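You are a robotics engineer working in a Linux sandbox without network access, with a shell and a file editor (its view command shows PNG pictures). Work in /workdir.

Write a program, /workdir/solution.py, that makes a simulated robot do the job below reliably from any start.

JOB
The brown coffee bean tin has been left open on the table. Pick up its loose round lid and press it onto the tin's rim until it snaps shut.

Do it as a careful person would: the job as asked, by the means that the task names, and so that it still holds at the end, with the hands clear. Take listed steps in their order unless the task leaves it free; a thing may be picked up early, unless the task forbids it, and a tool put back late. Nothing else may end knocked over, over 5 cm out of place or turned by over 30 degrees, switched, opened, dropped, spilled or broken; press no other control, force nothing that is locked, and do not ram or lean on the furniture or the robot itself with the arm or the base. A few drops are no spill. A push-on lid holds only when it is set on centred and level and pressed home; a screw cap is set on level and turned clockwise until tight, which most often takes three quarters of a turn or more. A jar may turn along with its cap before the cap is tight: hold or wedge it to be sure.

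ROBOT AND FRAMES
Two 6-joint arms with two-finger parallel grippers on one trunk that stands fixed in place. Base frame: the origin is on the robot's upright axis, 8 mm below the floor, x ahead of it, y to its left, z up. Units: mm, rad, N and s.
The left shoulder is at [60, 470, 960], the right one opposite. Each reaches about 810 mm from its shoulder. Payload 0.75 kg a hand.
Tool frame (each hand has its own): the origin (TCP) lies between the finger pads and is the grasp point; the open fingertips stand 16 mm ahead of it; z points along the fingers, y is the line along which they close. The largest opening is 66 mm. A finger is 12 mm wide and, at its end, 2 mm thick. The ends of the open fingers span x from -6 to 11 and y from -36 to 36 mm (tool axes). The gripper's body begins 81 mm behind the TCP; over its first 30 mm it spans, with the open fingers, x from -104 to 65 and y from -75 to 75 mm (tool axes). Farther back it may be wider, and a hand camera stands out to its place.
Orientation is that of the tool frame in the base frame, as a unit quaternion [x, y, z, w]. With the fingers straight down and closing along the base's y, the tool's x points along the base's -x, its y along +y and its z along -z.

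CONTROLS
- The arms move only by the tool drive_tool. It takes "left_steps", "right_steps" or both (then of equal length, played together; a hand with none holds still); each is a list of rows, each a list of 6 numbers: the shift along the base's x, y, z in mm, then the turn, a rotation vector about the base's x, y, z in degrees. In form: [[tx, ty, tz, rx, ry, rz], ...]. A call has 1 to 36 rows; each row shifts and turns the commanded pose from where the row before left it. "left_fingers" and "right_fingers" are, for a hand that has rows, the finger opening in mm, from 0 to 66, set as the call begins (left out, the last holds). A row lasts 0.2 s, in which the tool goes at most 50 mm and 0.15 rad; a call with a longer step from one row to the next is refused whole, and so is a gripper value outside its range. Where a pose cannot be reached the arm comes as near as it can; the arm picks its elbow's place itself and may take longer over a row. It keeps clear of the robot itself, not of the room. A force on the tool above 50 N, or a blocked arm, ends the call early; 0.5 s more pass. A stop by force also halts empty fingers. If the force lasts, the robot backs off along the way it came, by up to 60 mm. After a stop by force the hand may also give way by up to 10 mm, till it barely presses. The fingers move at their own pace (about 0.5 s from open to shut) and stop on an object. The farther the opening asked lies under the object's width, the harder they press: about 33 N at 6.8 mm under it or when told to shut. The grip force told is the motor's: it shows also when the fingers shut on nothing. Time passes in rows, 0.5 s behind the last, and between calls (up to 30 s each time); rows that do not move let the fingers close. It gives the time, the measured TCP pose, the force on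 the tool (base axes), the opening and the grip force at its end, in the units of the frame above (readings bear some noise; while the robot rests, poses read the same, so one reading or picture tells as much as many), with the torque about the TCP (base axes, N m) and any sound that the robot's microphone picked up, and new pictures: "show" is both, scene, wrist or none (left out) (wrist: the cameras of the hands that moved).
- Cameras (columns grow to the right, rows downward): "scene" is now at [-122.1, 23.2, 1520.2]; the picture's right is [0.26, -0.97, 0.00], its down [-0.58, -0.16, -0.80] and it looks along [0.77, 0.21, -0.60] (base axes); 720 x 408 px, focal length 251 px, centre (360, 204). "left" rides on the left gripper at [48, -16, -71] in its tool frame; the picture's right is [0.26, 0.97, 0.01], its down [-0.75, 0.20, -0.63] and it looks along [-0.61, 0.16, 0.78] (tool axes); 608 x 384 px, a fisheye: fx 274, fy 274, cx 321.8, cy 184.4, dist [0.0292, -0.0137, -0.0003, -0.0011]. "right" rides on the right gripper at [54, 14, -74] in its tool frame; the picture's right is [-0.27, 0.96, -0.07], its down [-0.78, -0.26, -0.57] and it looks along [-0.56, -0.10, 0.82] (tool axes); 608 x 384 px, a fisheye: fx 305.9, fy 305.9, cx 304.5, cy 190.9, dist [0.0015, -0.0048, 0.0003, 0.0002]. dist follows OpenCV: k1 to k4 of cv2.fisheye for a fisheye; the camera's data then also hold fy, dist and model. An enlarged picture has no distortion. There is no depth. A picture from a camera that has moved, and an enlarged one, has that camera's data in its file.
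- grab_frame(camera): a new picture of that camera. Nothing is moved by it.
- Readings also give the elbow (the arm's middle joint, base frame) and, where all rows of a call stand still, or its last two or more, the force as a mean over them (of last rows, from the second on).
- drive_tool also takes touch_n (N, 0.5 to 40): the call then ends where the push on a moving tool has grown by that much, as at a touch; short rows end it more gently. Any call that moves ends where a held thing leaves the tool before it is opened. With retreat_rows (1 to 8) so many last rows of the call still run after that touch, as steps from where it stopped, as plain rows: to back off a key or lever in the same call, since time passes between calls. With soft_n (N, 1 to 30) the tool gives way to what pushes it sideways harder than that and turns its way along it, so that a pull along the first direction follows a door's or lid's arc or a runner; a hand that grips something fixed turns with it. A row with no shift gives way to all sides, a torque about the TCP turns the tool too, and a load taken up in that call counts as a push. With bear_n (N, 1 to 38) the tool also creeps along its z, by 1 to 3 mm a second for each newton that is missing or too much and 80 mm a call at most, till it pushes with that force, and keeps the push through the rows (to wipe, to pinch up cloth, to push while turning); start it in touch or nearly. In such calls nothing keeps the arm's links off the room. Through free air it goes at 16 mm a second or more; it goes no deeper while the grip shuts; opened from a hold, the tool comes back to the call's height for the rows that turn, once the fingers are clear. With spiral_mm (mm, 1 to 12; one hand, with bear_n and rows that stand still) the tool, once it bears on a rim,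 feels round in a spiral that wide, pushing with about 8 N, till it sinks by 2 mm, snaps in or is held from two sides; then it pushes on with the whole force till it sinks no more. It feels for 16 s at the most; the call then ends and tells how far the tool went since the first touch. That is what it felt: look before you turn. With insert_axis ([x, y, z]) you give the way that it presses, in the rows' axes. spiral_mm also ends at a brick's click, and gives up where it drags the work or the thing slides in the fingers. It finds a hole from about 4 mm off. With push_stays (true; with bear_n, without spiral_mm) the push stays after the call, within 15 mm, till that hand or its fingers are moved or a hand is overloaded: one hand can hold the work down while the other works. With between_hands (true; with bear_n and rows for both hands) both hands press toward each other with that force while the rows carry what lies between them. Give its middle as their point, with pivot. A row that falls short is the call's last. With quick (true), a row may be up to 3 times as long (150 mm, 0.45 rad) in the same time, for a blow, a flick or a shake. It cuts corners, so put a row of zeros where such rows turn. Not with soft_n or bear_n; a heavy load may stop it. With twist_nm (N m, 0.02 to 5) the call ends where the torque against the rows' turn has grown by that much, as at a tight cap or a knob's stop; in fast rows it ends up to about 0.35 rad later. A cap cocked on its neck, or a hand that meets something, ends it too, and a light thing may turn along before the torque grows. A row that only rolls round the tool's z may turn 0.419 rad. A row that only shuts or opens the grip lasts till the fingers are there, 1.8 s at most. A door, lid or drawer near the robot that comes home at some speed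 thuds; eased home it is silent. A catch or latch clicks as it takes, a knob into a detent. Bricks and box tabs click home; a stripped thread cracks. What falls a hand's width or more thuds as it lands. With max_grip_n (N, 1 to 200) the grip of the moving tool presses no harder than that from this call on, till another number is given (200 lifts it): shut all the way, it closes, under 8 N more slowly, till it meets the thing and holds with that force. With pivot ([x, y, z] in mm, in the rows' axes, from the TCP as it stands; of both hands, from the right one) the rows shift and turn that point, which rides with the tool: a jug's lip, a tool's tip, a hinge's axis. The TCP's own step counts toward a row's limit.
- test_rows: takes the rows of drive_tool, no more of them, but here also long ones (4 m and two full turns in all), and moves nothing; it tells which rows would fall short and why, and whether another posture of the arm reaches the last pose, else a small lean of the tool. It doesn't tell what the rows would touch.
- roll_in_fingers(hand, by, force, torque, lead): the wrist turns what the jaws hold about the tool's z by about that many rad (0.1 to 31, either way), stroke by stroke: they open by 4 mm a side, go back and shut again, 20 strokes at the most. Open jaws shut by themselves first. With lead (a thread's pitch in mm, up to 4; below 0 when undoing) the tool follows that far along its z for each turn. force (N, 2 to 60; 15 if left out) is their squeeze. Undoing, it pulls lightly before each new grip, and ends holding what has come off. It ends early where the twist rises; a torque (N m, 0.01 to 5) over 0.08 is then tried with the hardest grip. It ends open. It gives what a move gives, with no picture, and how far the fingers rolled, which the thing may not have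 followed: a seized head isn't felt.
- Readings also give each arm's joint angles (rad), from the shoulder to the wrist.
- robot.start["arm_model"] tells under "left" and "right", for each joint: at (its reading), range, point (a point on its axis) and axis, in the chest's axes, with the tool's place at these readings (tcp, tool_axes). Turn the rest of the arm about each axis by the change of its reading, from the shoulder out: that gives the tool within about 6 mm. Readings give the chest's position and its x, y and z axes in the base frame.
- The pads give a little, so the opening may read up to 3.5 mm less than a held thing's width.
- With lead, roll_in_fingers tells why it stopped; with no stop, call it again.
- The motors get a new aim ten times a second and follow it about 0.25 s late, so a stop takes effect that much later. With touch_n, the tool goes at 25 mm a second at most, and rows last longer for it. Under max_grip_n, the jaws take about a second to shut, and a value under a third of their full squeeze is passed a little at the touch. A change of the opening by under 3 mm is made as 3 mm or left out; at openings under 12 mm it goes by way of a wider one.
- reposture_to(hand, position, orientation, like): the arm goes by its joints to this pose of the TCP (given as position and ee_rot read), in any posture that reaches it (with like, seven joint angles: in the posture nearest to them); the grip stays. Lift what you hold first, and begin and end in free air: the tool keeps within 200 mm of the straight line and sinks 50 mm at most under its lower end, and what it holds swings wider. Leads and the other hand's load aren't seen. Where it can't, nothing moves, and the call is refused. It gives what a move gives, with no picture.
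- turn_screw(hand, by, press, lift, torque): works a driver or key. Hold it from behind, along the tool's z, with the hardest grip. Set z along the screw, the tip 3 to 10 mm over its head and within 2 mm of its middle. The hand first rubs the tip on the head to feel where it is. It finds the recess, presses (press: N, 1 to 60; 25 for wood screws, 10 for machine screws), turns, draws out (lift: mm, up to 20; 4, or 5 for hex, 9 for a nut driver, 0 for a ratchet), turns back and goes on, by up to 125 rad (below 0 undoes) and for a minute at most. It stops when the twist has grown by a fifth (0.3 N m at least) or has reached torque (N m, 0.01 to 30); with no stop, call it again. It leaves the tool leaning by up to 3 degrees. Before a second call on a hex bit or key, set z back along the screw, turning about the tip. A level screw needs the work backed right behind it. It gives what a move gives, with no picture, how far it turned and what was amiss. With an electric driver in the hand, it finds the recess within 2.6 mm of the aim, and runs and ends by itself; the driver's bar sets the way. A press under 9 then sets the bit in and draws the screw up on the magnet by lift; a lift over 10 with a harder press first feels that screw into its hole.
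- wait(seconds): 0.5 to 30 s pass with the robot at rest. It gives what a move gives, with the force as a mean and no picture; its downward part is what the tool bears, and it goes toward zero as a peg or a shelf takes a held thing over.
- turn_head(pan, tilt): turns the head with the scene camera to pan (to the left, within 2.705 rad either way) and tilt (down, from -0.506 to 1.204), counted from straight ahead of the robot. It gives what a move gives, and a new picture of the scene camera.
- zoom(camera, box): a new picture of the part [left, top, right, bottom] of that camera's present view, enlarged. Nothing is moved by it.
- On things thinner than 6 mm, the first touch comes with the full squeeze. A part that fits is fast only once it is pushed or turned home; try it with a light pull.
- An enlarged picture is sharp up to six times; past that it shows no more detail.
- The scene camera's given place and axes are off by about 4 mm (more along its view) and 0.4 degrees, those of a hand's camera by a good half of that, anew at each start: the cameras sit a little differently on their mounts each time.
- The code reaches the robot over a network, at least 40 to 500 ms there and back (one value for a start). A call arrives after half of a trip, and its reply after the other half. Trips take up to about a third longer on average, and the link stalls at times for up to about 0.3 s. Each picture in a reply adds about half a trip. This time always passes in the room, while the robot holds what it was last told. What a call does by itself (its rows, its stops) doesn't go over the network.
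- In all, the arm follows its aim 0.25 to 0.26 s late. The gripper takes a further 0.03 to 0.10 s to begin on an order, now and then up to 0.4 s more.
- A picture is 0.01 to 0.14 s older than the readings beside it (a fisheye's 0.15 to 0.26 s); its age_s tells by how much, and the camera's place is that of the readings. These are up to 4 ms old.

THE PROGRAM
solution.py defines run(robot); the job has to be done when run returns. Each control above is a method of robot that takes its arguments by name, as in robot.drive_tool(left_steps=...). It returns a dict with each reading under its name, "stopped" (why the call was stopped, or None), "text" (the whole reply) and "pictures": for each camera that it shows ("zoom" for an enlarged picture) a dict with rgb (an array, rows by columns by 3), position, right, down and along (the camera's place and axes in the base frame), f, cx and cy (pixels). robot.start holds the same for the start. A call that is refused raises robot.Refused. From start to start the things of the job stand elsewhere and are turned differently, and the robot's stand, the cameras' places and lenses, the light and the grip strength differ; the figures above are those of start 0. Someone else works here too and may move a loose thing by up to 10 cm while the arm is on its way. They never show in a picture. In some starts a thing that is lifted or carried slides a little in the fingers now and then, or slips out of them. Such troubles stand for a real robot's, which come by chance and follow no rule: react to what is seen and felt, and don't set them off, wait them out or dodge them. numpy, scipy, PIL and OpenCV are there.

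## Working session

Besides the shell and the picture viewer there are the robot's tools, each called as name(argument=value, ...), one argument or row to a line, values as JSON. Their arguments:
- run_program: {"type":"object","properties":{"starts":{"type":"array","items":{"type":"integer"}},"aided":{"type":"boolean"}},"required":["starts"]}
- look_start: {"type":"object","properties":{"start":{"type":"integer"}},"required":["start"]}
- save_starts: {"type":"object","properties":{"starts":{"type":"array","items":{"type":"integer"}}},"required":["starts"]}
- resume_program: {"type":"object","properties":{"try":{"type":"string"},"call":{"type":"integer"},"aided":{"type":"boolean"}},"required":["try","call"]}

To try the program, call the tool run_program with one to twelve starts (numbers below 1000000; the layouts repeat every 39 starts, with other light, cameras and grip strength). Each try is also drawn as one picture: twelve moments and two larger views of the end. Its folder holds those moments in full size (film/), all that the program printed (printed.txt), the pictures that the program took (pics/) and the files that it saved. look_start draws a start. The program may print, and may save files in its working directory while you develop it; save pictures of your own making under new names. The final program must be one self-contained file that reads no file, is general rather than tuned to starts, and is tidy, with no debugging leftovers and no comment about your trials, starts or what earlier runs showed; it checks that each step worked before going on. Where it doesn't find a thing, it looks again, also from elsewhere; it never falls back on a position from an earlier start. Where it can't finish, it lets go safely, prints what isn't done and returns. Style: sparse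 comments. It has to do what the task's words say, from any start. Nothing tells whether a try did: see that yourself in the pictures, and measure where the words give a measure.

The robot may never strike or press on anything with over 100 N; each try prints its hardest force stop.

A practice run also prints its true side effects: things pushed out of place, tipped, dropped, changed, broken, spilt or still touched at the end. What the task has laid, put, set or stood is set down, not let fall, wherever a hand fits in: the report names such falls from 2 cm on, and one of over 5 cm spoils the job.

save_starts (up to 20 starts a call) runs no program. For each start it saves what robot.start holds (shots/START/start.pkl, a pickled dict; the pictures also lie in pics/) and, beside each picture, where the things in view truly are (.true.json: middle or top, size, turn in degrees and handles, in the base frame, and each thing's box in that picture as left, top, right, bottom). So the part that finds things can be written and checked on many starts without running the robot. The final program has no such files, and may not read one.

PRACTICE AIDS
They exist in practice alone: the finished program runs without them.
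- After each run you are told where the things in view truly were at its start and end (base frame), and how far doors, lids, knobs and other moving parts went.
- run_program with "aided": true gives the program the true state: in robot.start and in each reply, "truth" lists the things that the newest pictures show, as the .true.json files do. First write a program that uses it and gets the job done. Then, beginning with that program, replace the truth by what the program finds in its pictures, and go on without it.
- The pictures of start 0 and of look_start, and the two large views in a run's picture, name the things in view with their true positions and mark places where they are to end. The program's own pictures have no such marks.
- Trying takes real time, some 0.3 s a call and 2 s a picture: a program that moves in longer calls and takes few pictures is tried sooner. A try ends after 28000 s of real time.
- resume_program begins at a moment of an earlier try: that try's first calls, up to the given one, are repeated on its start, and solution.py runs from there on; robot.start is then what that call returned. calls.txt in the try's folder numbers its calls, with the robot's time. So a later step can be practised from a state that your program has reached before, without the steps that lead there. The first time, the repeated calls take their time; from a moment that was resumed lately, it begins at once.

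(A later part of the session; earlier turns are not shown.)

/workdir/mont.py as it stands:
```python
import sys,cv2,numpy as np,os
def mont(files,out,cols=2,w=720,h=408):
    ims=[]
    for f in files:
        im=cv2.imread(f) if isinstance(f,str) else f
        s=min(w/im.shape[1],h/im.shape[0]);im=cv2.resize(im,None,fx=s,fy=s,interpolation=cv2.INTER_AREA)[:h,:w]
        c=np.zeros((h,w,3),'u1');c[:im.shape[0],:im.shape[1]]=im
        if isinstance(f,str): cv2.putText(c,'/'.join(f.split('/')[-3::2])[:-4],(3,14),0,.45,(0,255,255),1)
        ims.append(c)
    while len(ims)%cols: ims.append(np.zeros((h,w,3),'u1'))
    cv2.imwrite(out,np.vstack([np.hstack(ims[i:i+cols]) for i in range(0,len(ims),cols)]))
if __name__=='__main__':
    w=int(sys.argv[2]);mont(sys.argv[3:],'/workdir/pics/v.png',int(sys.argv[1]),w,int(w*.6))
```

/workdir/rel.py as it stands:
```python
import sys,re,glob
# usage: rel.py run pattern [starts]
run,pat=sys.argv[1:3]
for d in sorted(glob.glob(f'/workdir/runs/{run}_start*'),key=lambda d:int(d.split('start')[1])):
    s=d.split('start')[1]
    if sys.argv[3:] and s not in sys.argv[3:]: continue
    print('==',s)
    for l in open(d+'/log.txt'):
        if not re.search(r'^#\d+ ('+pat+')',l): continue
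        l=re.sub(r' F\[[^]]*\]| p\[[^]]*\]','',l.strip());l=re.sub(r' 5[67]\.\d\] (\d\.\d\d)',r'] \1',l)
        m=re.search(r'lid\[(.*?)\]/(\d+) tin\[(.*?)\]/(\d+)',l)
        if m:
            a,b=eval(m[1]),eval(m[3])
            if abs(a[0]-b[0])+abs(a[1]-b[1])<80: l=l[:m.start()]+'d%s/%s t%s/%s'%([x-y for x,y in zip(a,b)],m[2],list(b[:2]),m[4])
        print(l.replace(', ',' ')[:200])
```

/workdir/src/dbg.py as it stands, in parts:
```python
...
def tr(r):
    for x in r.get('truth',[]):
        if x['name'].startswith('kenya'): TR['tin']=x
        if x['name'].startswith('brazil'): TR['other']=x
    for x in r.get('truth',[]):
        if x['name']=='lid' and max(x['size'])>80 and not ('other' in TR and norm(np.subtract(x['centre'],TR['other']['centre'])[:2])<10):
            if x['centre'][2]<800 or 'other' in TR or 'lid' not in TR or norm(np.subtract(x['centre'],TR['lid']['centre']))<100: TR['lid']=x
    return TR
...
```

```bash
cd /workdir && python3 rel.py 031 '.' 24 | cut -c1-260 | head -70; ls runs | tail -15
```

```text
== 24
#7 on tin [-13.3 -1.8 6.4] [-2.5 -5.4] 0.57 1.00 0.72 || lid[535 47 722]/0 tin[591 -144 774]/0
#7 survey 0.00 [597.7 -142.6 834.1] 0.82 [541.5 48.6 729.0] 79.59 [689.0 175.9 837.1] || lid[535 47 722]/0 tin[591 -144 774]/0
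#10 sight l err[-0.7 1.1 -1.3] w0.0 | lid 14 [-3.4 -4.2 -9.0] [1.5 1.5] 0.91 1.00 || lid[535 47 722]/0 tin[591 -144 774]/0
#12 sight l err[0.3 -1.1 1.2] w0.0 | lid 4 [1.5 -1.1 0.7] [0.0 0.9] 0.90 0.64 || lid[535 47 722]/0 tin[591 -144 774]/0
#12 slide l err[0.3 -1.1 1.2] w0.0 | 78.09 79.59 0.83 [-61.6 -1.9 -0.0] [0.1 -0.7 -0.3 -1.5 0.7 -0.9] 65.00 || lid[535 47 722]/0 tin[591 -144 774]/0
#14 touch l err[1.0 0.6 1.0] w0.0 | [1.0 0.6 11.1] || lid[535 47 722]/0 tin[591 -144 774]/0
#19 sight l err[-0.7 0.1 0.6] w0.0 | lid 6 [-2.6 1.6 0.1] [1.0 0.3] 0.90 0.61 || lid[472 46 722]/0 tin[591 -144 774]/0
#19 after l err[-0.7 0.1 0.6] w0.0 | 15.41 || lid[472 46 722]/0 tin[591 -144 774]/0
#23 on tin [-13.4 -1.7 6.4] [-2.6 -5.1] 0.58 1.00 0.72 || lid[472 46 722]/0 tin[591 -144 774]/0
#23 survey 0.00 [597.8 -142.6 834.1] 0.67 [478.2 47.7 728.9] 14.96 [690.4 175.9 837.1] || lid[472 46 722]/0 tin[591 -144 774]/0
#26 confirm [0.1 -0.0 -0.0] 0.97 0.75 || lid[472 46 722]/0 tin[661 -87 774]/0
#27 sight r err[0.0 -0.9 -1.7] w31.9 | lid 14 [-10.6 7.1 -2.4] [-2.9 2.6] 0.96 0.85 || lid[472 46 722]/0 tin[661 -87 774]/0
#29 sight r err[-0.8 -0.4 1.2] w31.9 | lid 3 [0.3 -0.1 0.7] [-0.5 -0.1] 0.99 0.91 || lid[472 46 722]/0 tin[661 -87 774]/0
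#29 near r err[-0.8 -0.4 1.2] w31.9 | 16.00 36.00 [-0.4 -0.3 -0.1] [-0.6 -0.4 -0.4 2.5 0.7 2.3] || lid[472 46 722]/0 tin[661 -87 774]/0
#31 around r err[-0.0 0.3 -0.2] w31.9 |  || lid[472 46 722]/0 tin[661 -87 774]/0
#34 lifted r err[1.9 0.5 1.2] w11.0 |  || lid[499 59 761]/16 tin[661 -87 774]/0
#36 confirm [-0.6 -4.3 0.0] 0.03 0.47 || lid[579 -152 903]/7 tin[661 -87 774]/0
#37 sight r err[-0.4 -0.6 -2.1] w11.0 | tin 14 [68.3 56.1 -1.7] [1.0 0.1] 0.81 1.00 || lid[579 -152 903]/7 tin[661 -87 774]/0
#39 sight r err[1.6 -1.3 1.3] w11.0 | tin 14 [68.7 56.3 -1.9] [1.0 0.2] 0.76 1.00 || lid[562 -157 924]/6 tin[661 -87 774]/0
#41 sight r err[0.6 0.4 0.4] w11.0 | tin 14 [68.5 56.4 -2.2] [0.9 0.3] 0.75 1.00 || lid[564 -170 934]/7 tin[661 -87 774]/0
#41 SETBACK the tin is not where it was || lid[564 -170 934]/7 tin[661 -87 774]/0
#45 survey 0.00 [667.7 -84.8 834.1] 0.63 None None [690.4 175.9 837.1] || lid[564 -170 945]/7 tin[661 -87 774]/0
#47 confirm [0.3 -0.1 0.0] 0.69 0.65 || d[-8 -11 127]/7 t[661 -87]/0
#48 sight r err[0.6 0.9 -2.3] w11.0 | tin 14 [-2.7 -1.2 0.8] [0.1 0.2] 0.69 0.72 || d[-8 -11 127]/7 t[661 -87]/0
#50 sight r err[-0.1 0.6 -0.5] w11.0 | tin 4 [-1.3 -2.9 -0.1] [-0.7 -0.6] 0.68 0.66 || d[-9 -16 105]/7 t[661 -87]/0
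#52 head r err[0.5 -0.7 0.8] w11.0 | [-5.4 -0.5 -0.4] [-0.2 0.1 -0.0] 1.00 0.49 || d[-16 -6 80]/8 t[661 -87]/0
#52 aim r err[0.5 -0.7 0.8] w11.0 | [-13.9 -5.3 24.8] [-19.0 -5.9 24.1] [-6.7 6.0 51.7] [-4.5 6.1 47.0] 13.95 || d[-16 -6 80]/8 t[661 -87]/0
#53 over r err[0.3 -0.2 -0.7] w11.0 | -9.00 [9.5 3.2 0.0] || d[-14 -6 63]/8 t[661 -87]/0
#54 in r err[0.3 -0.6 -0.7] w11.0 |  || d[-9 -5 62]/8 t[663 -86]/0
#56 open r err[0.4 -0.6 2.6] w39.9 |  || d[-10 -5 60]/11 t[664 -85]/0
#60 on tin [-8.5 -6.2 7.5] [-7.8 -5.7] 0.98 1.00 0.05 || d[-10 -5 60]/11 t[664 -85]/0
#62 pushed r err[1.0 -0.3 -0.4] w0.0 | 3 [-9.1 -6.7 0.0] || d[0 0 56]/0 t[667 -83]/0
#64 on tin [0.5 0.1 4.0] [-0.2 -0.2] 0.98 1.00 0.02 || d[0 0 56]/0 t[667 -83]/0
#67 on tin [0.5 0.2 3.9] [-0.1 -0.1] 0.98 1.00 0.02 || d[0 0 56]/0 t[667 -83]/0
#67 survey 0.00 [674.2 -81.0 834.1] 0.70 [674.7 -80.9 838.1] 207.34 [690.4 175.9 837.1] || d[0 0 56]/0 t[667 -83]/0
#67 SETBACK the lid's middle is out of reach || d[0 0 56]/0 t[667 -83]/0
#69 on tin [0.6 0.2 3.9] [-0.1 -0.1] 0.98 1.00 0.02 || d[0 0 56]/0 t[667 -83]/0
#69 survey 0.00 [674.2 -81.0 834.1] 0.73 [674.8 -80.8 838.0] 207.41 [690.4 175.9 837.1] || d[0 0 56]/0 t[667 -83]/0
#69 SETBACK the lid's middle is out of reach || d[0 0 56]/0 t[667 -83]/0
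#71 on tin [0.6 0.2 3.9] [-0.1 -0.1] 0.98 1.00 0.02 || d[0 0 56]/0 t[667 -83]/0
#71 survey 0.00 [674.2 -81.0 834.1] 0.74 [674.8 -80.8 838.0] 207.44 [690.4 175.9 837.1] || d[0 0 56]/0 t[667 -83]/0
#71 SETBACK the lid's middle is out of reach || d[0 0 56]/0 t[667 -83]/0
#73 on tin [0.5 0.2 4.0] [-0.1 -0.1] 0.98 1.00 0.02 || d[0 0 56]/0 t[667 -83]/0
#73 survey 0.00 [674.2 -81.0 834.1] 0.70 [674.7 -80.9 838.1] 207.29 [690.4 175.9 837.1] || d[0 0 56]/0 t[667 -83]/0
#73 SETBACK the lid's middle is out of reach || d[0 0 56]/0 t[667 -83]/0
#75 on tin [0.4 0.2 4.0] [-0.1 -0.1] 0.98 1.00 0.02 || d[0 0 56]/0 t[667 -83]/0
#75 survey 0.00 [674.2 -81.0 834.1] 0.70 [674.6 -80.9 838.1] 207.24 [690.4 175.9 837.1] || d[0 0 56]/0 t[667 -83]/0
#75 SETBACK the lid's middle is out of reach || d[0 0 56]/0 t[667 -83]/0
#77 on tin [0.5 0.1 3.9] [-0.1 -0.1] 0.98 1.00 0.02 || d[0 0 56]/0 t[667 -83]/0
#77 survey 0.00 [674.2 -81.0 834.1] 0.73 [674.7 -80.9 838.1] 207.34 [690.4 175.9 837.1] || d[0 0 56]/0 t[667 -83]/0
#77 SETBACK the lid's middle is out of reach || d[0 0 56]/0 t[667 -83]/0
#79 on tin [0.5 0.2 4.0] [-0.1 -0.1] 0.98 1.00 0.02 || d[0 0 56]/0 t[667 -83]/0
#79 survey 0.00 [674.2 -81.0 834.1] 0.73 [674.7 -80.9 838.1] 207.28 [690.4 175.9 837.1] || d[0 0 56]/0 t[667 -83]/0
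#79 SETBACK the lid's middle is out of reach || d[0 0 56]/0 t[667 -83]/0
#81 on tin [0.6 0.2 3.9] [-0.1 -0.1] 0.98 1.00 0.02 || d[0 0 56]/0 t[667 -83]/0
#81 survey 0.00 [674.2 -81.0 834.1] 0.71 [674.8 -80.8 838.0] 207.42 [690.4 175.9 837.1] || d[0 0 56]/0 t[667 -83]/0
#81 SETBACK the lid's middle is out of reach || d[0 0 56]/0 t[667 -83]/0
#83 on tin [0.5 0.2 3.9] [-0.1 -0.1] 0.98 1.00 0.02 || d[0 0 56]/0 t[667 -83]/0
#83 survey 0.00 [674.2 -81.0 834.1] 0.73 [674.7 -80.9 838.1] 207.34 [690.4 175.9 837.1] || d[0 0 56]/0 t[667 -83]/0
#83 SETBACK the lid's middle is out of reach || d[0 0 56]/0 t[667 -83]/0
#85 on tin [0.4 0.2 4.0] [-0.1 -0.1] 0.98 1.00 0.02 || d[0 0 56]/0 t[667 -83]/0
#85 survey 0.00 [674.2 -81.0 834.1] 0.70 [674.7 -80.9 838.1] 207.27 [690.4 175.9 837.1] || d[0 0 56]/0 t[667 -83]/0
#85 SETBACK the lid's middle is out of reach || d[0 0 56]/0 t[667 -83]/0
#87 on tin [0.6 0.2 3.9] [-0.1 -0.1] 0.98 1.00 0.02 || d[0 0 56]/0 t[667 -83]/0
#87 survey 0.00 [674.2 -81.0 834.1] 0.71 [674.8 -80.8 838.0] 207.42 [690.4 175.9 837.1] || d[0 0 56]/0 t[667 -83]/0
#87 SETBACK the lid's middle is out of reach || d[0 0 56]/0 t[667 -83]/0
#89 on tin [0.6 0.2 3.9] [-0.1 -0.1] 0.98 1.00 0.02 || d[0 0 56]/0 t[667 -83]/0
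#89 survey 0.00 [674.2 -81.0 834.1] 0.71 [674.8 -80.8 838.0] 207.41 [690.4 175.9 837.1] || d[0 0 56]/0 t[667 -83]/0
#89 SETBACK the lid's middle is out of reach || d[0 0 56]/0 t[667 -83]/0
029_start4
029_start5
030_start12
031_start13
031_start14
031_start16
031_start17
031_start18
031_start19
031_start20
031_start22
031_start23
031_start24
031_start25
031_start26
```

```bash
cd /workdir && sed -n 44,56p runs/031_start19/calls.txt | cut -c1-900; ls runs/031_start19 | head -50 | tr '\n' ' '; cat mk.sh; cat src/exp.py; grep -n "def straighten" -A32 src_p2/e_task.py | head -80
```

```text
44 80.5 s drive_tool
45 82.3 s drive_tool
46 83.5 s drive_tool
47 85.7 s drive_tool
48 87.3 s drive_tool
49 89.3 s drive_tool
50 89.4 s zoom
51 94.2 s drive_tool
52 97.7 s drive_tool
53 100.9 s drive_tool
54 101.0 s zoom
55 110.6 s drive_tool
56 110.7 s zoom
calls.txt film film.png fit000.jpg fit006.jpg fit007.jpg fit010.jpg fit012.jpg fit020.jpg fit022.jpg fit023.jpg fit024.jpg fit027.jpg fit028.jpg fit030.jpg fit037.jpg fit038.jpg fit040.jpg fit042.jpg fit050.jpg fit054.jpg fit056.jpg fit057.jpg fit058.jpg fit059.jpg fit060.jpg fit061.jpg fit062.jpg fit063.jpg fit065.jpg fit067.jpg fit084.jpg fit085.jpg fit086.jpg fit087.jpg fit088.jpg fit089.jpg fit090.jpg fit091.jpg fit093.jpg fit095.jpg fit113.jpg fit114.jpg fit115.jpg fit116.jpg fit117.jpg fit118.jpg fit119.jpg fit120.jpg fit122.jpg cd /workdir
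case $1 in
 dbg) cat src/[a-z]_*.py src/dbg.py src/dbg2.py > solution.py;;
 exp) cat src/[a-z]_*.py src/dbg.py src/dbg2.py src/exp.py > solution.py;;
 *) cat src/[a-z]_*.py | python3 -c "
import sys,re
s=sys.stdin.read()
s=re.sub(r'(?m)^ *self\.note\(.*\n','',s).replace('    def note(self, *what):\n        pass\n\n','')
sys.stdout.write(s)" > solution.py;;
esac
python3 -m py_compile solution.py
def run(robot):
    def show(r,tag):
        t=tr(r);print(tag,np.array(r['left_position']),r['left_grip_width'],np.array(r['left_force']),[(k,t[k]['centre'],t[k]['tilt']) for k in('lid','tin') if k in t])
    tr(robot.grab_frame(camera='scene'))
    Z=[[0]*6]
    show(robot.drive_tool(left_steps=Z,left_fingers=16,show='wrist'),'16')
    for w in (22,28,34,40,46,52):
        show(robot.drive_tool(left_steps=[[0,0,-2.5,0,0,0]],left_fingers=w,show='wrist'),w)
251:    def straighten(self):
252-        out = unit(jut(self.lid, self.tin))
253-        cost, plan = min((self.plan_at_tin(arm, arm.sign, -out) for arm in self.arms), key=lambda found: found[0])
254-        self.nudges += plan is None
255-        expect(plan, "the lid's low side is out of reach")
256-        arm, q = plan
257-        self.travel(arm, q, fingers=0)
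258-        tin = fit_tin_body(self.hand_view(arm), self.tin, 14, 3 * DEG)
259-        self.note("straighten", arm, cost, tin.p - self.tin.p, tin.support)
260-        expect(tin.support > 0.35 and norm(tin.p - self.tin.p) < 38, "the tin is not where it was")
261-        tin = arm.calibrate(tin, self.tin)
262-        R = arm.pose(q)[1]
263-        arm.go(tin.p - (tin.radius + 50) * unit(flat(R[:, 2])) + 35 * UP, R)
264-        self.nudge(arm, tin, out)
265-
266-    def press(self):
267-        """Press on the lid's middle, harder and harder till it snaps."""
268-        plan = self.plan_touch([self.lid.p], [0 * UP], tin=False)[1]
269-        expect(plan, "the lid's middle is out of reach")
270-        arm, q, _ = plan
271-        R = arm.pose(q)[1]
272-        self.travel(arm, q, fingers=0)
273-        lid = self.lid
274-        for shift in (14, 4):
275-            view = self.hand_view(arm)
276-            seen = fit(view, lid, shift, 3 * DEG)
277-            self.note("top", arm, seen.p - lid.p, seen.axis / DEG, seen.support, *face_colour(view, seen, view.blind))
278-            expect(seen.support > 0.5 and norm(seen.p - lid.p) < 10 + 2 * shift, "the lid is not where it was")
279-            lid = arm.calibrate(seen, self.lid)
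280-            p = lid.p + flat(self.tin.p - self.lid.p) / 2 - TIP * R[:, 2] - 2 * R[:, 0]
281-            if shift > 4:
282-                arm.go(p + 35 * UP, R)
283-        self.touch(arm, p)
```

```bash
cd /workdir && python3 rel.py 031 'SETBACK|open|pushed|pressed|straighten|droop|shove|after' 13 14 16 17 18 20 22 23 25 26 | cut -c1-200
```

```text
== 13
#20 after r err[-0.6 0.6 0.5] w0.0 | 22.84 || lid[433 -99 726]/0 tin[594 -124 778]/0
#46 open r err[-0.2 -0.6 -0.6] w39.8 |  || d[-6 -7 61]/10 t[596 -123]/0
#52 pushed r err[-0.4 -0.6 -0.5] w0.0 | 3 [-9.5 -6.4 0.0] || d[0 0 57]/0 t[598 -122]/0
#72 pressed r err[-0.2 -2.0 -1.4] w0.0 | 26 [-0.2 -2.0 2.6] || d[0 0 55]/0 t[598 -121]/0
== 14
#20 after l err[4.2 -0.7 3.3] w0.0 | 22.22 || lid[484 44 722]/0 tin[606 -144 774]/0
#46 open r err[0.4 -0.0 -0.2] w40.2 |  || d[-6 0 62]/10 t[608 -144]/0
#52 pushed r err[-0.5 0.3 -1.5] w0.0 | 3 [-5.5 -2.0 0.0] || d[0 0 56]/0 t[611 -143]/0
#69 pressed r err[-0.6 -0.2 0.1] w0.0 | 15 [-0.6 -0.2 -1.9] || d[0 0 56]/0 t[611 -143]/0
== 16
#20 after l err[0.5 1.7 1.1] w0.0 | 21.25 || lid[432 -23 732]/0 tin[582 -98 784]/0
#37 SETBACK things have been moved || lid[568 -106 915]/11 tin[630 -137 784]/0
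#52 open r err[1.4 -0.8 2.3] w40.1 |  || d[-5 -7 61]/10 t[630 -137]/0
#58 pushed r err[0.6 -2.7 0.1] w0.0 | 3 [-4.6 -10.7 0.0] || d[-1 0 59]/7 t[630 -137]/0
#62 pushed r err[0.7 -1.4 -0.6] w0.0 | 5.50 [-3.8 -2.7 0.0] || d[1 1 56]/0 t[633 -135]/0
#79 pressed r err[-0.2 -0.8 -0.0] w0.0 | 18 [-0.2 -0.8 3.6] || d[0 0 55]/0 t[634 -134]/0
== 17
#25 SETBACK the lid is not where it was || lid[521 69 736]/0 tin[573 -174 788]/0
#34 shove l err[-0.2 -0.7 0.5] w0.0 |  || lid[521 69 736]/0 tin[573 -174 788]/0
#38 after l err[0.6 -0.8 -0.3] w0.0 | 37.53 || lid[487 20 736]/0 tin[573 -174 788]/0
#48 shove l err[2.8 -1.7 3.2] w0.0 |  || lid[487 20 736]/0 tin[573 -174 788]/0
#52 after l err[0.4 -0.6 1.7] w0.0 | 17.27 || lid[468 -3 736]/0 tin[573 -174 788]/0
#78 open r err[0.3 0.0 -0.6] w39.8 |  || d[-9 -1 61]/10 t[576 -174]/0
#84 pushed r err[0.3 -0.4 0.3] w0.0 | 3 [-5.1 -2.7 0.0] || d[1 0 56]/0 t[577 -173]/0
#102 pressed r err[-0.9 -0.8 -0.4] w0.0 | 22 [-0.9 -0.8 1.1] || d[0 0 55]/0 t[579 -173]/0
== 18
#20 after l err[-0.6 -0.7 0.4] w0.0 | 18.87 || lid[437 72 721]/0 tin[630 -111 773]/0
#46 open r err[-0.6 -1.5 -0.3] w40.0 |  || d[-7 -1 62]/10 t[631 -111]/0
#52 pushed r err[-0.0 1.5 -1.1] w0.0 | 3 [-10.0 -0.5 0.0] || d[0 0 57]/0 t[635 -111]/0
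#67 pressed r err[-0.0 -0.4 -0.1] w0.0 | 12 [-0.0 -0.4 2.3] || d[0 0 56]/0 t[638 -110]/0
== 20
#20 after r err[-1.0 -0.8 -0.9] w0.0 | 18.37 || lid[496 -95 728]/0 tin[640 -204 780]/0
#42 SETBACK the tin is not where it was || lid[613 -228 945]/5 tin[727 -205 780]/0
#57 open r err[0.3 -0.4 2.6] w39.7 |  || d[-4 -5 62]/10 t[728 -205]/0
#63 pushed r err[1.1 -1.2 0.7] w0.0 | 3 [-5.5 -6.8 0.0] || d[1 1 57]/0 t[730 -203]/0
#82 pressed r err[0.3 2.9 -0.5] w0.0 | 26 [0.3 2.9 2.2] || d[0 0 56]/0 t[732 -204]/0
== 22
#20 after l err[-0.4 -2.0 1.5] w0.0 | 19.75 || lid[382 31 729]/0 tin[554 -95 781]/0
#46 open r err[-0.4 0.3 2.0] w39.9 |  || d[-4 -6 62]/10 t[555 -93]/0
#52 pushed r err[1.4 -2.0 -1.0] w0.0 | 3 [-3.3 -10.3 0.0] || d[0 1 58]/3 t[556 -91]/1
#71 pressed r err[0.6 -1.6 0.1] w0.0 | 26 [0.6 -1.6 0.6] || d[0 0 56]/0 t[555 -93]/0
== 23
#20 after r err[-0.1 0.7 0.7] w0.0 | 24.84 || lid[432 -27 722]/0 tin[568 -130 774]/0
#42 SETBACK the tin is not where it was || d[-15 47 158]/10 t[567 -219]/0
#57 open r err[0.5 -0.5 1.6] w39.6 |  || d[-13 -3 61]/11 t[571 -218]/0
#63 pushed r err[0.1 -1.5 -0.4] w0.0 | 3 [-12.4 -4.6 0.0] || d[0 0 57]/0 t[572 -217]/0
#82 pressed r err[0.5 -0.3 0.0] w0.0 | 26 [0.5 -0.3 1.7] || d[0 0 56]/0 t[574 -217]/0
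== 25
#24 SETBACK the lid is not where it was || lid[534 49 725]/0 tin[544 -80 777]/0
#33 shove l err[-1.1 0.4 -0.8] w0.0 |  || lid[534 49 725]/0 tin[544 -80 777]/0
#37 after l err[0.0 -0.3 1.7] w0.0 | 16.46 || lid[496 21 725]/0 tin[544 -80 777]/0
#63 open r err[0.7 -1.8 -0.7] w39.7 |  || d[-5 -9 61]/11 t[546 -79]/0
#69 pushed r err[2.0 -1.4 -1.0] w0.0 | 3 [-3.5 -11.9 0.0] || d[0 1 57]/1 t[546 -78]/0
#86 pressed r err[-0.3 1.2 -0.0] w0.0 | 18 [-0.3 1.2 -0.1] || d[0 0 55]/0 t[547 -77]/0
== 26
#20 after l err[2.9 -0.2 0.6] w0.0 | 25.54 || lid[488 23 725]/0 tin[606 -142 777]/0
#46 open r err[0.3 0.2 -0.4] w40.0 |  || d[-5 1 60]/9 t[607 -142]/0
#52 pushed r err[-1.4 0.4 -0.8] w0.0 | 3 [-9.2 -0.1 0.0] || d[0 0 57]/0 t[610 -141]/0
#72 pressed r err[0.7 0.2 -1.1] w0.0 | 26 [0.7 0.2 -3.2] || d[0 0 55]/0 t[614 -141]/0
```

```bash
cd /workdir && python3 mont.py 4 400 runs/031_start19/fit042.jpg runs/031_start19/fit050.jpg runs/031_start19/fit054.jpg runs/031_start19/fit067.jpg; sed -n 1,432p src/b_vision.py
```

```text
class View:
    """A picture with its camera."""

    def __init__(self, data):
        self.rgb = cv2.GaussianBlur(np.asarray(data["rgb"], np.float32), (0, 0), 0.7)
        self.p = np.array(data["position"], float)
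        self.R = Rotation.from_matrix(np.column_stack([data["right"], data["down"], data["along"]])).as_matrix()
        self.f = np.array([data["f"], data.get("fy", data["f"])], float)
        self.c = np.array([data["cx"], data["cy"]], float) - 0.5
        self.dist = np.array(data["dist"], float) if data.get("model") == "fisheye" else None
        self.size = np.array(self.rgb.shape[1::-1])
        self.blind = np.zeros(self.rgb.shape[:2], bool)

    def _bend(self, theta):
        return theta * (1 + sum(k * theta ** (2 * i + 2) for i, k in enumerate(self.dist)))

    def project(self, points):
        q = (np.asarray(points, float) - self.p) @ self.R
        if self.dist is None:
            return self.c + self.f * q[..., :2] / np.maximum(q[..., 2:], 1.0)
        r = norm(q[..., :2])[..., None] + 1e-9
        return self.c + self.f * self._bend(np.arctan2(r, q[..., 2:])) * q[..., :2] / r

    def rays(self, pixels):
        q = (np.asarray(pixels, float) - self.c) / self.f
        r = norm(q)[..., None] + 1e-9
        theta = np.arctan(r)
        for _ in range(0 if self.dist is None else 8):
            theta = theta + r - self._bend(theta)
        return np.concatenate([q / r * np.sin(theta), np.cos(theta)], -1) @ self.R.T

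    def on_level(self, pixels, z):
        d = self.rays(pixels)
        return self.p + d * (z - self.p[2]) / np.minimum(d[..., 2:], -0.05)

    def cover(self, points, grow=0):
        """Mask of the convex shape that the points span in the picture."""
        mask = np.zeros(self.blind.shape, np.uint8)
        hull = cv2.convexHull(np.clip(self.project(points), -5000, 5000).round().astype(np.int32))
        cv2.fillConvexPoly(mask, hull, 1)
        if grow:
            cv2.polylines(mask, [hull], True, int(grow > 0), 2 * abs(grow))
        return mask > 0

    def shows(self, pixels, hidden):
        inside = ((pixels > 3) & (pixels < self.size - 4)).all(-1)
        return inside & ~pick(hidden, pixels)

    @cached_property
    def all_rays(self):
        return self.rays(np.dstack(np.meshgrid(*map(np.arange, self.size))))

    @cached_property
    def white(self):
        pixels = self.rgb[::4, ::4].reshape(-1, 3)
        least = pixels.min(1)
        return np.median(pixels[least >= np.percentile(least, 80)], axis=0)

    @cached_property
    def light(self):
        return (self.rgb / self.white).mean(2)

    @cached_property
    def dark(self):
        return 1 - self.light

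    @cached_property
    def brown(self):
        r, g, b = np.log(self.rgb / self.white + 0.04).transpose(2, 0, 1)
        return np.clip(np.minimum(1.9 * (r - g), 1.3 * (r - b)), 0, 1.2)


def pick(image, pixels):
    u = np.clip(np.rint(pixels[..., 0]).astype(int), 0, image.shape[1] - 1)
    v = np.clip(np.rint(pixels[..., 1]).astype(int), 0, image.shape[0] - 1)
    return image[v, u]


def sample(image, pixels):
    grid = pixels.astype(np.float32)
    return cv2.remap(image, grid[..., 0], grid[..., 1], cv2.INTER_LINEAR, borderMode=cv2.BORDER_REPLICATE)


class Body:
    """A rigid shape whose outline can be fitted to a picture. The map named by cue falls across it."""

    cue = "brown"
    support = 0.0
    seen = 0.0

    def __init__(self, p, R):
        self.p, self.R = np.array(p, float), R

    def moved(self, shift, turn=(0, 0, 0), pivot=None):
        pivot = self.p if pivot is None else pivot
        other = copy.copy(self)
        other.p, other.R = pivot + rot(turn) @ (self.p - pivot) + shift, rot(turn) @ self.R
        return other

    def held_at(self, p, R):
        """This body, given in a tool's frame, with the tool at a pose."""
        return self.moved(p, rotvec(R), np.zeros(3))

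    def place(self, local):
        return self.p + np.asarray(local, float) @ self.R.T

    def trace(self, view):
        """Outline points, their pixels and the outward normals in the picture."""
        points, tangents, inner = self.outline((view.p - self.p) @ self.R)
        pixels = view.project(self.place(points))
        normals = unit(view.project(self.place(points + 0.1 * tangents)) - pixels)[:, ::-1] * [1, -1]
        normals *= np.sign((normals * (pixels - view.project(self.place(inner)))).sum(1, keepdims=True))
        return self.place(points), pixels, normals


class Drum(Body):
    """A cylinder that hangs down from the middle of its top."""

    def __init__(self, p, radius, height, R=np.eye(3)):
        super().__init__(p, R)
        self.radius, self.height = radius, height

    @property
    def axis(self):
        return self.R[:, 2]

    def ring(self, share=1.0, depth=0.0):
        return self.place(CIRCLE * self.radius * share - UP * depth)

    def hull(self):
        return np.vstack([self.ring(1, depth) for depth in np.linspace(0, self.height, 4)])

    def cover(self, view, margin):
        """Mask of the drum in the picture, grown by a margin in mm."""
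        eye, rays = (view.p - self.p) @ self.R, view.all_rays @ self.R + 1e-9
        ends = (np.array([margin, -self.height - margin]) - eye[2]) / rays[..., 2:]
        nearest = np.clip(-(rays[..., :2] @ eye[:2]) / norm(rays[..., :2]) ** 2, ends.min(2), ends.max(2))
        return (nearest > 0) & (norm(eye[:2] + nearest[..., None] * rays[..., :2]) < self.radius + margin)

    def outline(self, eye):
        facing = CIRCLE @ eye > self.radius
        top, foot = CIRCLE[facing != (eye[2] > 0)], CIRCLE[facing != (eye[2] < -self.height)]
        points = [top * self.radius, foot * self.radius - UP * self.height]
        tangents = [np.cross(UP, top), np.cross(UP, foot)]
        depths = np.linspace(2, self.height - 2, max(4, int(self.height / 4)))[:, None]
        for side in (1, -1):
            flank = heading(bearing(eye) + side * np.arccos(min(1.0, self.radius / norm(eye[:2]))))
            if facing.any():
                points.append(flank * self.radius - UP * depths)
                tangents.append(UP + 0 * depths)
        return np.vstack(points), np.vstack(tangents), -UP * self.height / 2


class OpenTin(Drum):
    """A drum whose outline takes in the near edge of its mouth."""

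    def outline(self, eye):
        points, tangents, inner = super().outline(eye)
        mouth = CIRCLE[CIRCLE @ eye > self.radius] * (self.radius - 2.5)
        return (np.vstack([points, mouth]), np.vstack([tangents, unit(np.cross(UP, mouth))]),
                np.vstack([0 * points + inner, 0 * mouth]))


class Edge(Body):
    """The table's upper edge: x points into the table, y runs along it."""

    cue = "light"

    @property
    def inward(self):
        return self.R[:, 0]

    @property
    def along(self):
        return self.R[:, 1]

    def depth(self, points):
        return (points - self.p) @ self.inward

    def outline(self, eye):
        points = np.outer(np.linspace(-260, 260, 105), [0, 1, 0])
        return points, 0 * points + [0, 1, 0], points + [5, 0, 0]


class Fingers(Body):
    """The ends of both fingers, as the hand's own camera sees them."""

    cue = "dark"
    LINES = np.array([[[8.5, 3.8, 13], [15.2, 18.2, -20]], [[-2.9, 0.3, 13], [-20.1, 5.0, -35]]])

    def __init__(self, p, R, opening):
        super().__init__(p, R)
        self.opening = opening

    def both(self, local):
        local = np.asarray(local, float) + [0, self.opening / 2, 0]
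        return local, local * [1, -1, 1]

    def outline(self, eye):
        points = np.vstack([np.linspace(a, b, 16) for a, b in self.LINES])
        tangents = np.repeat(unit(self.LINES[:, 1] - self.LINES[:, 0]), 16, axis=0)
        inner = 0 * points + self.LINES.mean((0, 1))
        return np.vstack(self.both(points)), np.vstack([tangents, tangents * [1, -1, 1]]), np.vstack(self.both(inner))

    def cover(self, view, grow):
        wedge = [[x, y, z] for z, sides, thick in ((16, (-4, 9), 2), (-5, (-9, 13), 14), (-25, (-15, 16), 26),
                                                   (-58, (-24, 16), 36)) for x in sides for y in (0, thick)]
        knuckle = [[x, y, z] for x in (-14, 16) for y in (20, 46) for z in (-26, -55)]
        return np.any([view.cover(self.place(part), grow) for shape in (wedge, knuckle)
                       for part in self.both(shape)], axis=0)


def pixel_rates(view, body, points, sigma):
    """How the points' pixels move with the body's six motions, each in units of its sigma."""
    moves = np.concatenate([np.eye(3)[:, None] + 0 * points, np.cross(np.eye(3)[:, None], points - body.p)])
    return (view.project(points + 1e-3 * sigma[:, None, None] * moves) - view.project(points)) / 1e-3


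def search(view, body, sigma, hidden):
    """Coarse to fine: move the outline to where the cue falls off all around it."""
    cue, seen = getattr(view, body.cue), (~hidden).astype(np.float32)
    state, spread = np.zeros(6), np.eye(6)
    pose = body
    for blur in (6, 4, 3, 2, 1.5):
        soft = cv2.GaussianBlur(cue * seen, (0, 0), blur) / (cv2.GaussianBlur(seen, (0, 0), blur) + 1e-3)
        fall = -np.dstack(np.gradient(soft)[::-1]) * seen[..., None] * blur
        fall[[0, -1]] = fall[:, [0, -1]] = 0
        core = cv2.erode(cue * seen, np.ones((2 * int(blur) + 1,) * 2), borderValue=0)
        within = np.clip(4 * core - 1.2, 0, 1) * (body.cue == "brown")
        points, pixels, normals = pose.trace(view)
        rates, base = pixel_rates(view, pose, points, sigma), state
        for count in (4000 if blur == 6 else 800, 800):
            trials = RANDOM.multivariate_normal(state, spread, count)
            at = pixels + np.tensordot(trials - base, rates, 1)
            match = np.tanh(8 * (pick(fall, at) * normals).sum(2)) - pick(within, at)
            score = match.mean(1) - 0.004 * (trials ** 2).sum(1)
            best = trials[np.argsort(-score)[:30]]
            state, spread = best.mean(0), 1.3 * np.cov(best.T) + 0.1 * spread
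        pose = body.moved(*np.split(state * sigma, 2))
    return state


def find_edges(view, cue, pixels, normals, reach):
    """For each outline pixel, the offset along its normal to the likeliest edge, and that edge's weight."""
    steps = np.arange(-reach - 3, reach + 3.1, 0.5)
    at = pixels[:, None] + steps[:, None] * normals[:, None]
    beside = normals[:, None, ::-1] * [1, -1]
    rgb = sum(sample(view.rgb, at + k * beside) for k in (-1, 0, 1)) / 3
    level = sum(sample(cue, at + k * beside) for k in (-1, 0, 1)) / 3
    contrast = norm(rgb[:, 8:-4] - rgb[:, 4:-8]) / view.white.mean()
    fall = np.clip((level[:, 1:-11] - level[:, 11:-1]) / 0.25, 0, 1)
    rows = np.arange(len(pixels))
    peaks = (contrast[:, 1:-1] >= contrast[:, :-2]) & (contrast[:, 1:-1] >= contrast[:, 2:])
    score = peaks * (np.minimum(contrast / 0.12, 1) * fall)[:, 1:-1]
    k = np.argmax(score * (1 + 0.3 * contrast[:, 1:-1] - 0.3 * np.abs(steps[7:-7]) / reach), axis=1)
    a, b, c = (contrast[rows, k + i] for i in range(3))
    return steps[k + 7] + np.clip(0.25 * (c - a) / (2 * b - a - c + 1e-6), -0.25, 0.25), score[rows, k]


def fit(view, body, shift, tilt=0.0, yaw=0.0, hidden=None):
    """The body's pose in the picture, given how far (one sigma) it may be from where it is thought to be.

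    The result tells the share of its outline that is in sight (seen), and of that on a true edge (support).
    """
    hidden = view.blind if hidden is None else view.blind | hidden
    sigma = np.r_[shift * np.ones(3), tilt, tilt, yaw] + 1e-6
    state = search(view, body, sigma, hidden)
    for reach in (5, 4, 3, 2, 2):
        pose = body.moved(*np.split(state * sigma, 2))
        points, pixels, normals = pose.trace(view)
        shown = view.shows(pixels, hidden)
        offsets, weights = find_edges(view, getattr(view, body.cue), pixels, normals, reach)
        rates = (pixel_rates(view, pose, points, sigma) * normals).sum(2).T
        step = np.zeros(6)
        for _ in range(5):
            w = shown * weights / (1 + ((offsets - rates @ step) / (0.3 * reach)) ** 2)
            step = np.linalg.solve(rates.T * w @ rates + np.eye(6), rates.T * w @ offsets - state)
        state = state + step
    pose = body.moved(*np.split(state * sigma, 2))
    hits = shown & (weights > 0.3) & (np.abs(offsets - rates @ step) < 1.2)
    pose.seen, pose.support = shown.mean(), hits.sum() / max(shown.sum(), 12)
    return pose


def best_fit(view, body, shift, tilt=0.0, hidden=None):
    """The search can settle on a wrong outline, so it is repeated from the guess and from the best so far."""
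    best = fit(view, body, shift, tilt, hidden=hidden)
    for again in range(4):
        if best.support < 0.95:
            found = fit(view, body if again % 2 else best, shift, tilt, hidden=hidden)
            best = max(best, found, key=lambda pose: pose.support)
    return best


def brown_spots(view, z, hidden):
    """Places at height z of the larger brown patches, with their rough radii."""
    mask = cv2.morphologyEx(((view.brown > 0.3) & ~hidden).astype(np.uint8), cv2.MORPH_OPEN, np.ones((3, 3)))
    depth = cv2.distanceTransform(np.pad(mask, 1), cv2.DIST_L2, 5)[1:-1, 1:-1]
    count, labels = cv2.connectedComponents(mask)
    spots = []
    for label in range(1, count):
        v, u = np.unravel_index(np.argmax(depth * (labels == label)), depth.shape)
        place = view.on_level([u, v], z)
        radius = depth[v, u] * norm(place - view.p) / view.f[0]
        around = pick(view.light, view.project(place + 90 * CIRCLE))
        if 7 < radius < 70 and norm(place[:2]) < 1100 and np.mean(around > 0.55) > 0.25:
            spots.append((radius, place))
    return [place for _, place in sorted(spots, key=lambda spot: -spot[0])[:6]]


def face_colour(view, drum, hidden):
    """The brown share of the drum's top, and how unevenly bright it is."""
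    pixels = view.project(np.vstack([drum.ring(share) for share in (0.2, 0.4, 0.6, 0.8)]))
    pixels = pixels[view.shows(pixels, hidden)]
    if len(pixels) < 20:
        return 0.0, 0.0
    low, high = np.percentile(pick(view.rgb, pixels)[:, 0], [10, 95])
    return np.mean(pick(view.brown, pixels) > 0.2), 1 - low / high


def shows_hollow(view, lid, hidden):
    """Upside down, a lid shows its inner wall, in another shade than its floor."""
    far = CIRCLE @ unit(flat(lid.p - view.p)) > 0.5
    wall, floor = view.project(lid.ring(0.92, 6)[far]), view.project(lid.ring(0.8, 10)[far])
    shade = np.log(cv2.GaussianBlur(view.light, (0, 0), 1.5) + 0.02)
    steps = np.abs(pick(shade, wall) - pick(shade, floor))[view.shows(wall, hidden) & view.shows(floor, hidden)]
    return steps.sum() > 0.12 * len(steps)


def find_tin(view):
    found = []
    for place in brown_spots(view, STAND_TOP, view.blind):
        tin = Drum(place, TIN_RADIUS, TIN_HEIGHT)
        tin = fit(view, fit(view, tin, [30, 20, 20]), 20)
        if tin.support > 0.45 and tin.seen > 0.5 and face_colour(view, tin, view.blind)[0] > 0.75:
            found.append(tin)
    return max(found, key=lambda tin: tin.support, default=None)


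def find_lid(view, tin, slack=0.0):
    hidden = view.blind | tin.cover(view, 4)
    found = []
    for place in brown_spots(view, tin.p[2] - tin.height + LID_HEIGHT, hidden):
        lid = Drum(place, LID_RADIUS, LID_HEIGHT)
        lid = fit(view, lid, [20, 20, 2 + 200 * slack], slack, hidden=hidden)
        clear = lid.seen > 0.3 and lid.support > 0.85 - 0.2 * lid.seen
        if clear and norm(lid.p[:2]) < 850 and face_colour(view, lid, hidden)[0] > 0.85:
            found.append(lid)
    return max(found, key=lambda lid: lid.support * lid.seen, default=None)


def fit_tin_body(view, tin, shift, tilt=0.0):
    """Fit the tin by the part that no lid on it can hide."""
    return best_fit(view, tin, shift, tilt, hidden=Drum(tin.p + 16 * UP, tin.radius + 16, 24).cover(view, 0))


def lid_on(tin, offset):
    """The lid as it rests on the rim: off centre, it slopes down to the side where it juts out."""
    gaps = (0, 2, 5, 15, 30)
    R = rot(np.interp(norm(offset), gaps, (0, 7, 9.5, 12, 18)) * DEG * np.cross(UP, unit(offset))) @ tin.R
    middle = tin.p + offset + np.interp(norm(offset), gaps, (-0.5, 3, 4, 4.5, 2.5)) * UP
    return Drum(middle + LID_HEIGHT / 2 * R[:, 2], LID_RADIUS, LID_HEIGHT, R)


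def find_lid_on_tin(view, tin):
    offsets = np.vstack([0 * UP, 4 * CIRCLE[::12], 18 * CIRCLE[::9]])
    hidden = Drum(tin.p - 12 * UP, tin.radius, tin.height - 12).cover(view, 1)
    beyond = (view.brown > 0.3) & ~view.blind & ~tin.cover(view, 2) & Drum(tin.p + 20 * UP, 80, 40).cover(view, 0)

    def merit(lid):
        cover = lid.cover(view, 1)
        return lid.support - 4 * (beyond & ~cover).sum() / (cover.sum() + 1)

    return max((fit(view, lid_on(tin, offset), [4, 4, 2], 2 * DEG, hidden=hidden) for offset in offsets), key=merit)


def jut(lid, tin):
    """Which way the lid is off its seat, by its place and its slope; short where it is seated."""
    return flat(0.35 * (lid.p - tin.p) + lid.radius * (lid.axis - tin.axis))


def find_edge(view, near, table_z, hidden):
    """The table's edge that faces the robot and is nearest to a place on the table."""
    soft = cv2.GaussianBlur(view.light, (0, 0), 1.2)
    fall = -np.dstack(np.gradient(soft)[::-1]) * ~hidden[..., None]
    fall[[0, -1]] = fall[:, [0, -1]] = 0
    near = np.array([near[0], near[1], table_z])
    gaps, run = np.arange(-10, 330, 2.0), np.linspace(-260, 260, 53)
    best = (0, None)
    for angle in np.arange(-70, 70, 0.7) * DEG:
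        inward = heading(angle)
        points = near - gaps[:, None, None] * inward + run[:, None] * heading(angle + np.pi / 2)
        pixels = view.project(points)
        normals = unit(pixels[:, -1] - pixels[:, 0])[:, None, ::-1] * [1, -1]
        bright = pick(soft, pixels - 5 * normals) > 0.5
        score = (np.tanh(25 * (pick(fall, pixels) * normals).sum(2)) * (0.6 + 0.4 * bright)).mean(1)
        if score.max() > best[0]:
            best = (score.max(), angle, score)
    if best[0] < 0.25:
        return None
    top, angle, score = best
    # The top's side shows as a second line just beyond its upper edge.
    k = int(np.argmax(score))
    peaks = [i for i in range(max(1, k - 18), k) if score[i] > 0.35 * top and score[i] >= score[i - 1:i + 2].max()]
    edge = Edge(near - gaps[min(peaks + [k])] * heading(angle), rot(angle * UP))
    return fit(view, edge, [1, 1, 0], yaw=0.005, hidden=hidden)


def find_other_tins(view, tin, edge, hidden):
    """Shut tins of any colour, found by their outline."""
    soft = cv2.GaussianBlur(np.log(view.light + 0.05), (0, 0), 0.8)
    slope = np.dstack(np.gradient(soft)[::-1]) * ~hidden[..., None]
    slope[[0, -1]] = slope[:, [0, -1]] = 0
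    radius, height = tin.radius * LID_RADIUS / TIN_RADIUS, tin.height + LID_PLATE
    ring, foot = CIRCLE[::3], CIRCLE[21:52:3]
    flanks = np.array([[0, side * tin.radius, -depth] for side in (1, -1) for depth in np.linspace(20, height - 8, 8)])
    outline = np.vstack([radius * ring, tin.radius * foot - height * UP, flanks])
    tangents = np.vstack([np.cross(UP, ring), np.cross(UP, foot), 0 * flanks + UP])
    tops = edge.place(list(product(np.arange(30, 420, 3.0), np.arange(-450, 450, 3.0), [height])))
    away = unit(flat(tops - view.p))
    axes = np.stack([away, np.cross(UP, away), 0 * away + UP], axis=1)
    pixels = view.project(tops[:, None] + outline @ axes)
    normals = unit(view.project(tops[:, None] + (outline + tangents) @ axes) - pixels)[..., ::-1] * [1, -1]
    slopes = pick(slope, pixels)
    across = np.abs((slopes * normals).sum(2))
    score = (np.tanh(100 * across) * (across / (norm(slopes) + 1e-6)) ** 8).mean(1)
    found = []
    while score.max() > 0.5 and len(found) < 3:
        found.append(Drum(tops[np.argmax(score)], radius, height))
        found[-1].support = score.max()
        score[norm(tops - found[-1].p) < 2 * radius] = 0
    return found
```

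View /workdir/pics/v.png

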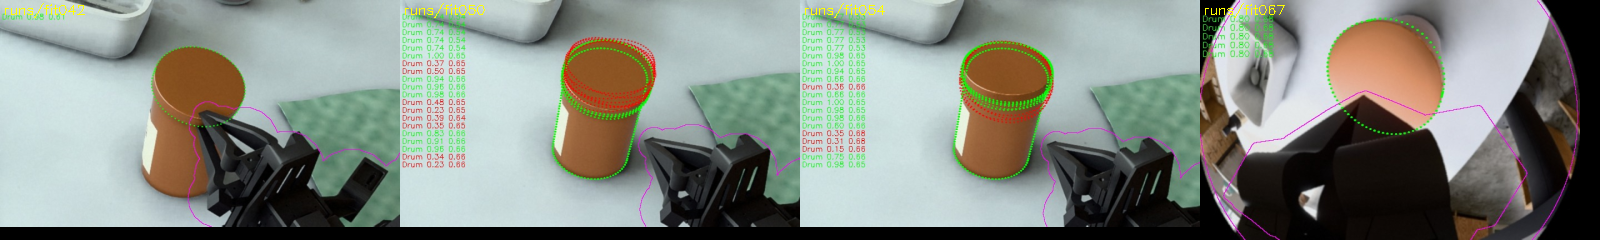

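```bash
cd /workdir && cat > src/exp.py <<'E'
def run(robot):
    def show(r,tag):
        t=tr(r);print(tag,np.array(r['right_position']),r['right_grip_width'],np.array(r['right_force']),[(k,t[k]['centre'],t[k]['tilt']) for k in('lid','tin') if k in t])
    r=robot.grab_frame(camera='right');tr(r);print(r['truth'])
    d=np.array([0.99,0.13,0])
    rows=[[*(d*7/3+[0,0,3.4/3]),0,0,0]]*3+[[*(d*18/8+[0,0,4/8]),0,0,0]]*8
    for i,row in enumerate(rows):
        show(robot.drive_tool(right_steps=[list(map(float,row))],show='wrist'),i)
E
sh mk.sh exp
```

```text
(no output)
```

resume_program(
  try="031_start19",
  call=51,
  aided=true,
)

```text
start 19: the program ran to its end; ended at 104 s after 12 calls; force stops 0; side effects: kenya tin/cap is still touched; picture: runs/032_start19/film.png
truly, at the start (base frame, mm): kenya bean tin middle [599.0, -203.0, 769.0], turned 125.0 degrees; lid middle [497.0, 35.0, 717.0], turned -79.0 degrees; lid middle [684.0, 242.0, 825.0], turned -126.0 degrees; brazil bean tin middle [684.0, 242.0, 769.0], turned -126.0 degrees
truly, at the end (base frame, mm): kenya bean tin middle [604.0, -200.0, 769.0], turned 125.0 degrees; lid middle [605.0, -200.0, 826.0], turned -102.0 degrees; table wiping cloth middle [611.0, -455.0, 712.0], its own corners [[482.0, -362.0, 712.0], [515.0, -577.0, 712.0], [733.0, -545.0, 712.0], [700.0, -330.0, 712.0]], 100% lying open; cutlery tub middle [860.0, -93.0, 750.0], turned -113.0 degrees; lid middle [922.0, -308.0, 795.0], turned -55.0 degrees; onion jar middle [922.0, -308.0, 755.0], turned -55.0 degrees; curry spoon middle [894.0, -108.0, 720.0], turned 67.0 degrees
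[{'name': 'kenya bean tin', 'centre': [600.0, -201.0, 769.0], 'size': [84.0, 84.0, 116.0], 'yaw': 125.0, 'tilt': 0, 'foot_top_z': [711.0, 827.0]}, {'name': 'lid', 'centre': [594.0, -201.0, 830.0], 'size': [91.0, 91.0, 12.0], 'yaw': -101.0, 'tilt': 9, 'foot_top_z': [816.0, 844.0]}, {'name': 'table wiping cloth', 'centre': [611.0, -455.0, 712.0], 'corners': [[733.0, -545.0, 712.0], [700.0, -330.0, 712.0], [482.0, -362.0, 712.0], [515.0, -577.0, 712.0]], 'top_z': 712.0, 'own_corners': [[482.0, -362.0, 712.0], [515.0, -577.0, 712.0], [733.0, -545.0, 712.0], [700.0, -330.0, 712.0]], 'lies_open': 1.0}, {'name': 'cutlery tub', 'centre': [860.0, -93.0, 750.0], 'size': [205.0, 130.0, 78.0], 'yaw': -113.0, 'tilt': 0, 'foot_top_z': [711.0, 789.0]}, {'name': 'lid', 'centre': [922.0, -308.0, 795.0], 'size': [61.0, 61.0, 15.0], 'yaw': -55.0, 'tilt': 0, 'foot_top_z': [788.0, 803.0]}, {'name': 'onion jar', 'centre': [922.0, -308.0, 755.0], 'size': [72.0, 72.0, 88.0], 'yaw': -55.0, 'tilt': 0, 'foot_top_z': [711.0, 799.0]}, {'name': 'curry spoon', 'centre': [894.0, -108.0, 720.0], 'size': [163.0, 29.0, 8.0], 'yaw': 67.0, 'tilt': 0, 'foot_top_z': [715.0, 724.0]}]
0 [ 525.2 -208.1  808.4] 0.0 [-8.9 -4.5  8.5] [('lid', [594.0, -201.0, 830.0], 9), ('tin', [600.0, -201.0, 769.0], 0)]
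1 [ 527.  -208.5  808.4] 0.0 [-9.1 -4.1  6. ] [('lid', [594.0, -201.0, 830.0], 9), ('tin', [600.0, -201.0, 769.0], 0)]
2 [ 529.8 -207.8  809. ] 0.0 [-9.7 -4.1  7.2] [('lid', [594.0, -201.0, 830.0], 9), ('tin', [600.0, -201.0, 769.0], 0)]
3 [ 531.3 -207.8  809.1] 0.0 [-9.3 -3.4  5.5] [('lid', [594.0, -201.0, 830.0], 9), ('tin', [600.0, -201.0, 769.0], 0)]
4 [ 534.  -207.3  809.9] 0.0 [-8.8 -3.2  6. ] [('lid', [594.0, -201.0, 830.0], 9), ('tin', [600.0, -201.0, 769.0], 0)]
5 [ 535.6 -206.6  810.4] 0.0 [-10.2  -4.1   6.6] [('lid', [594.0, -201.0, 830.0], 9), ('tin', [600.0, -201.0, 769.0], 0)]
6 [ 538.8 -206.   811.7] 0.0 [-10.4  -5.1   6.9] [('lid', [595.0, -201.0, 830.0], 9), ('tin', [600.0, -201.0, 769.0], 0)]
7 [ 540.9 -206.   812.2] 0.0 [-9.1 -4.1  6.8] [('lid', [599.0, -202.0, 829.0], 6), ('tin', [600.0, -201.0, 769.0], 0)]
8 [ 542.3 -206.4  811.8] 0.0 [-9.8 -3.2  6.2] [('lid', [599.0, -202.0, 829.0], 6), ('tin', [600.0, -201.0, 769.0], 0)]
9 [ 544.9 -205.6  812.5] 0.0 [-10.6  -4.    6.3] [('lid', [602.0, -201.0, 826.0], 0), ('tin', [601.0, -201.0, 769.0], 0)]
10 [ 547.6 -205.2  813.5] 0.0 [-10.3  -3.6   6.5] [('lid', [605.0, -200.0, 826.0], 1), ('tin', [604.0, -200.0, 769.0], 0)]
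```

```bash
cd /workdir && ls runs/032_start19/pics | tr '\n' ' '; python3 mont.py 3 600 $(ls runs/032_start19/pics/*right.png | tail -6)
```

```text
067_right.json 067_right.png 068_right.json 068_right.png 069_right.json 069_right.png 070_right.json 070_right.png 071_right.json 071_right.png 072_right.json 072_right.png 073_right.json 073_right.png 075_right.json 075_right.png 076_right.json 076_right.png 077_right.json 077_right.png 078_right.json 078_right.png 079_right.json 079_right.png 
```

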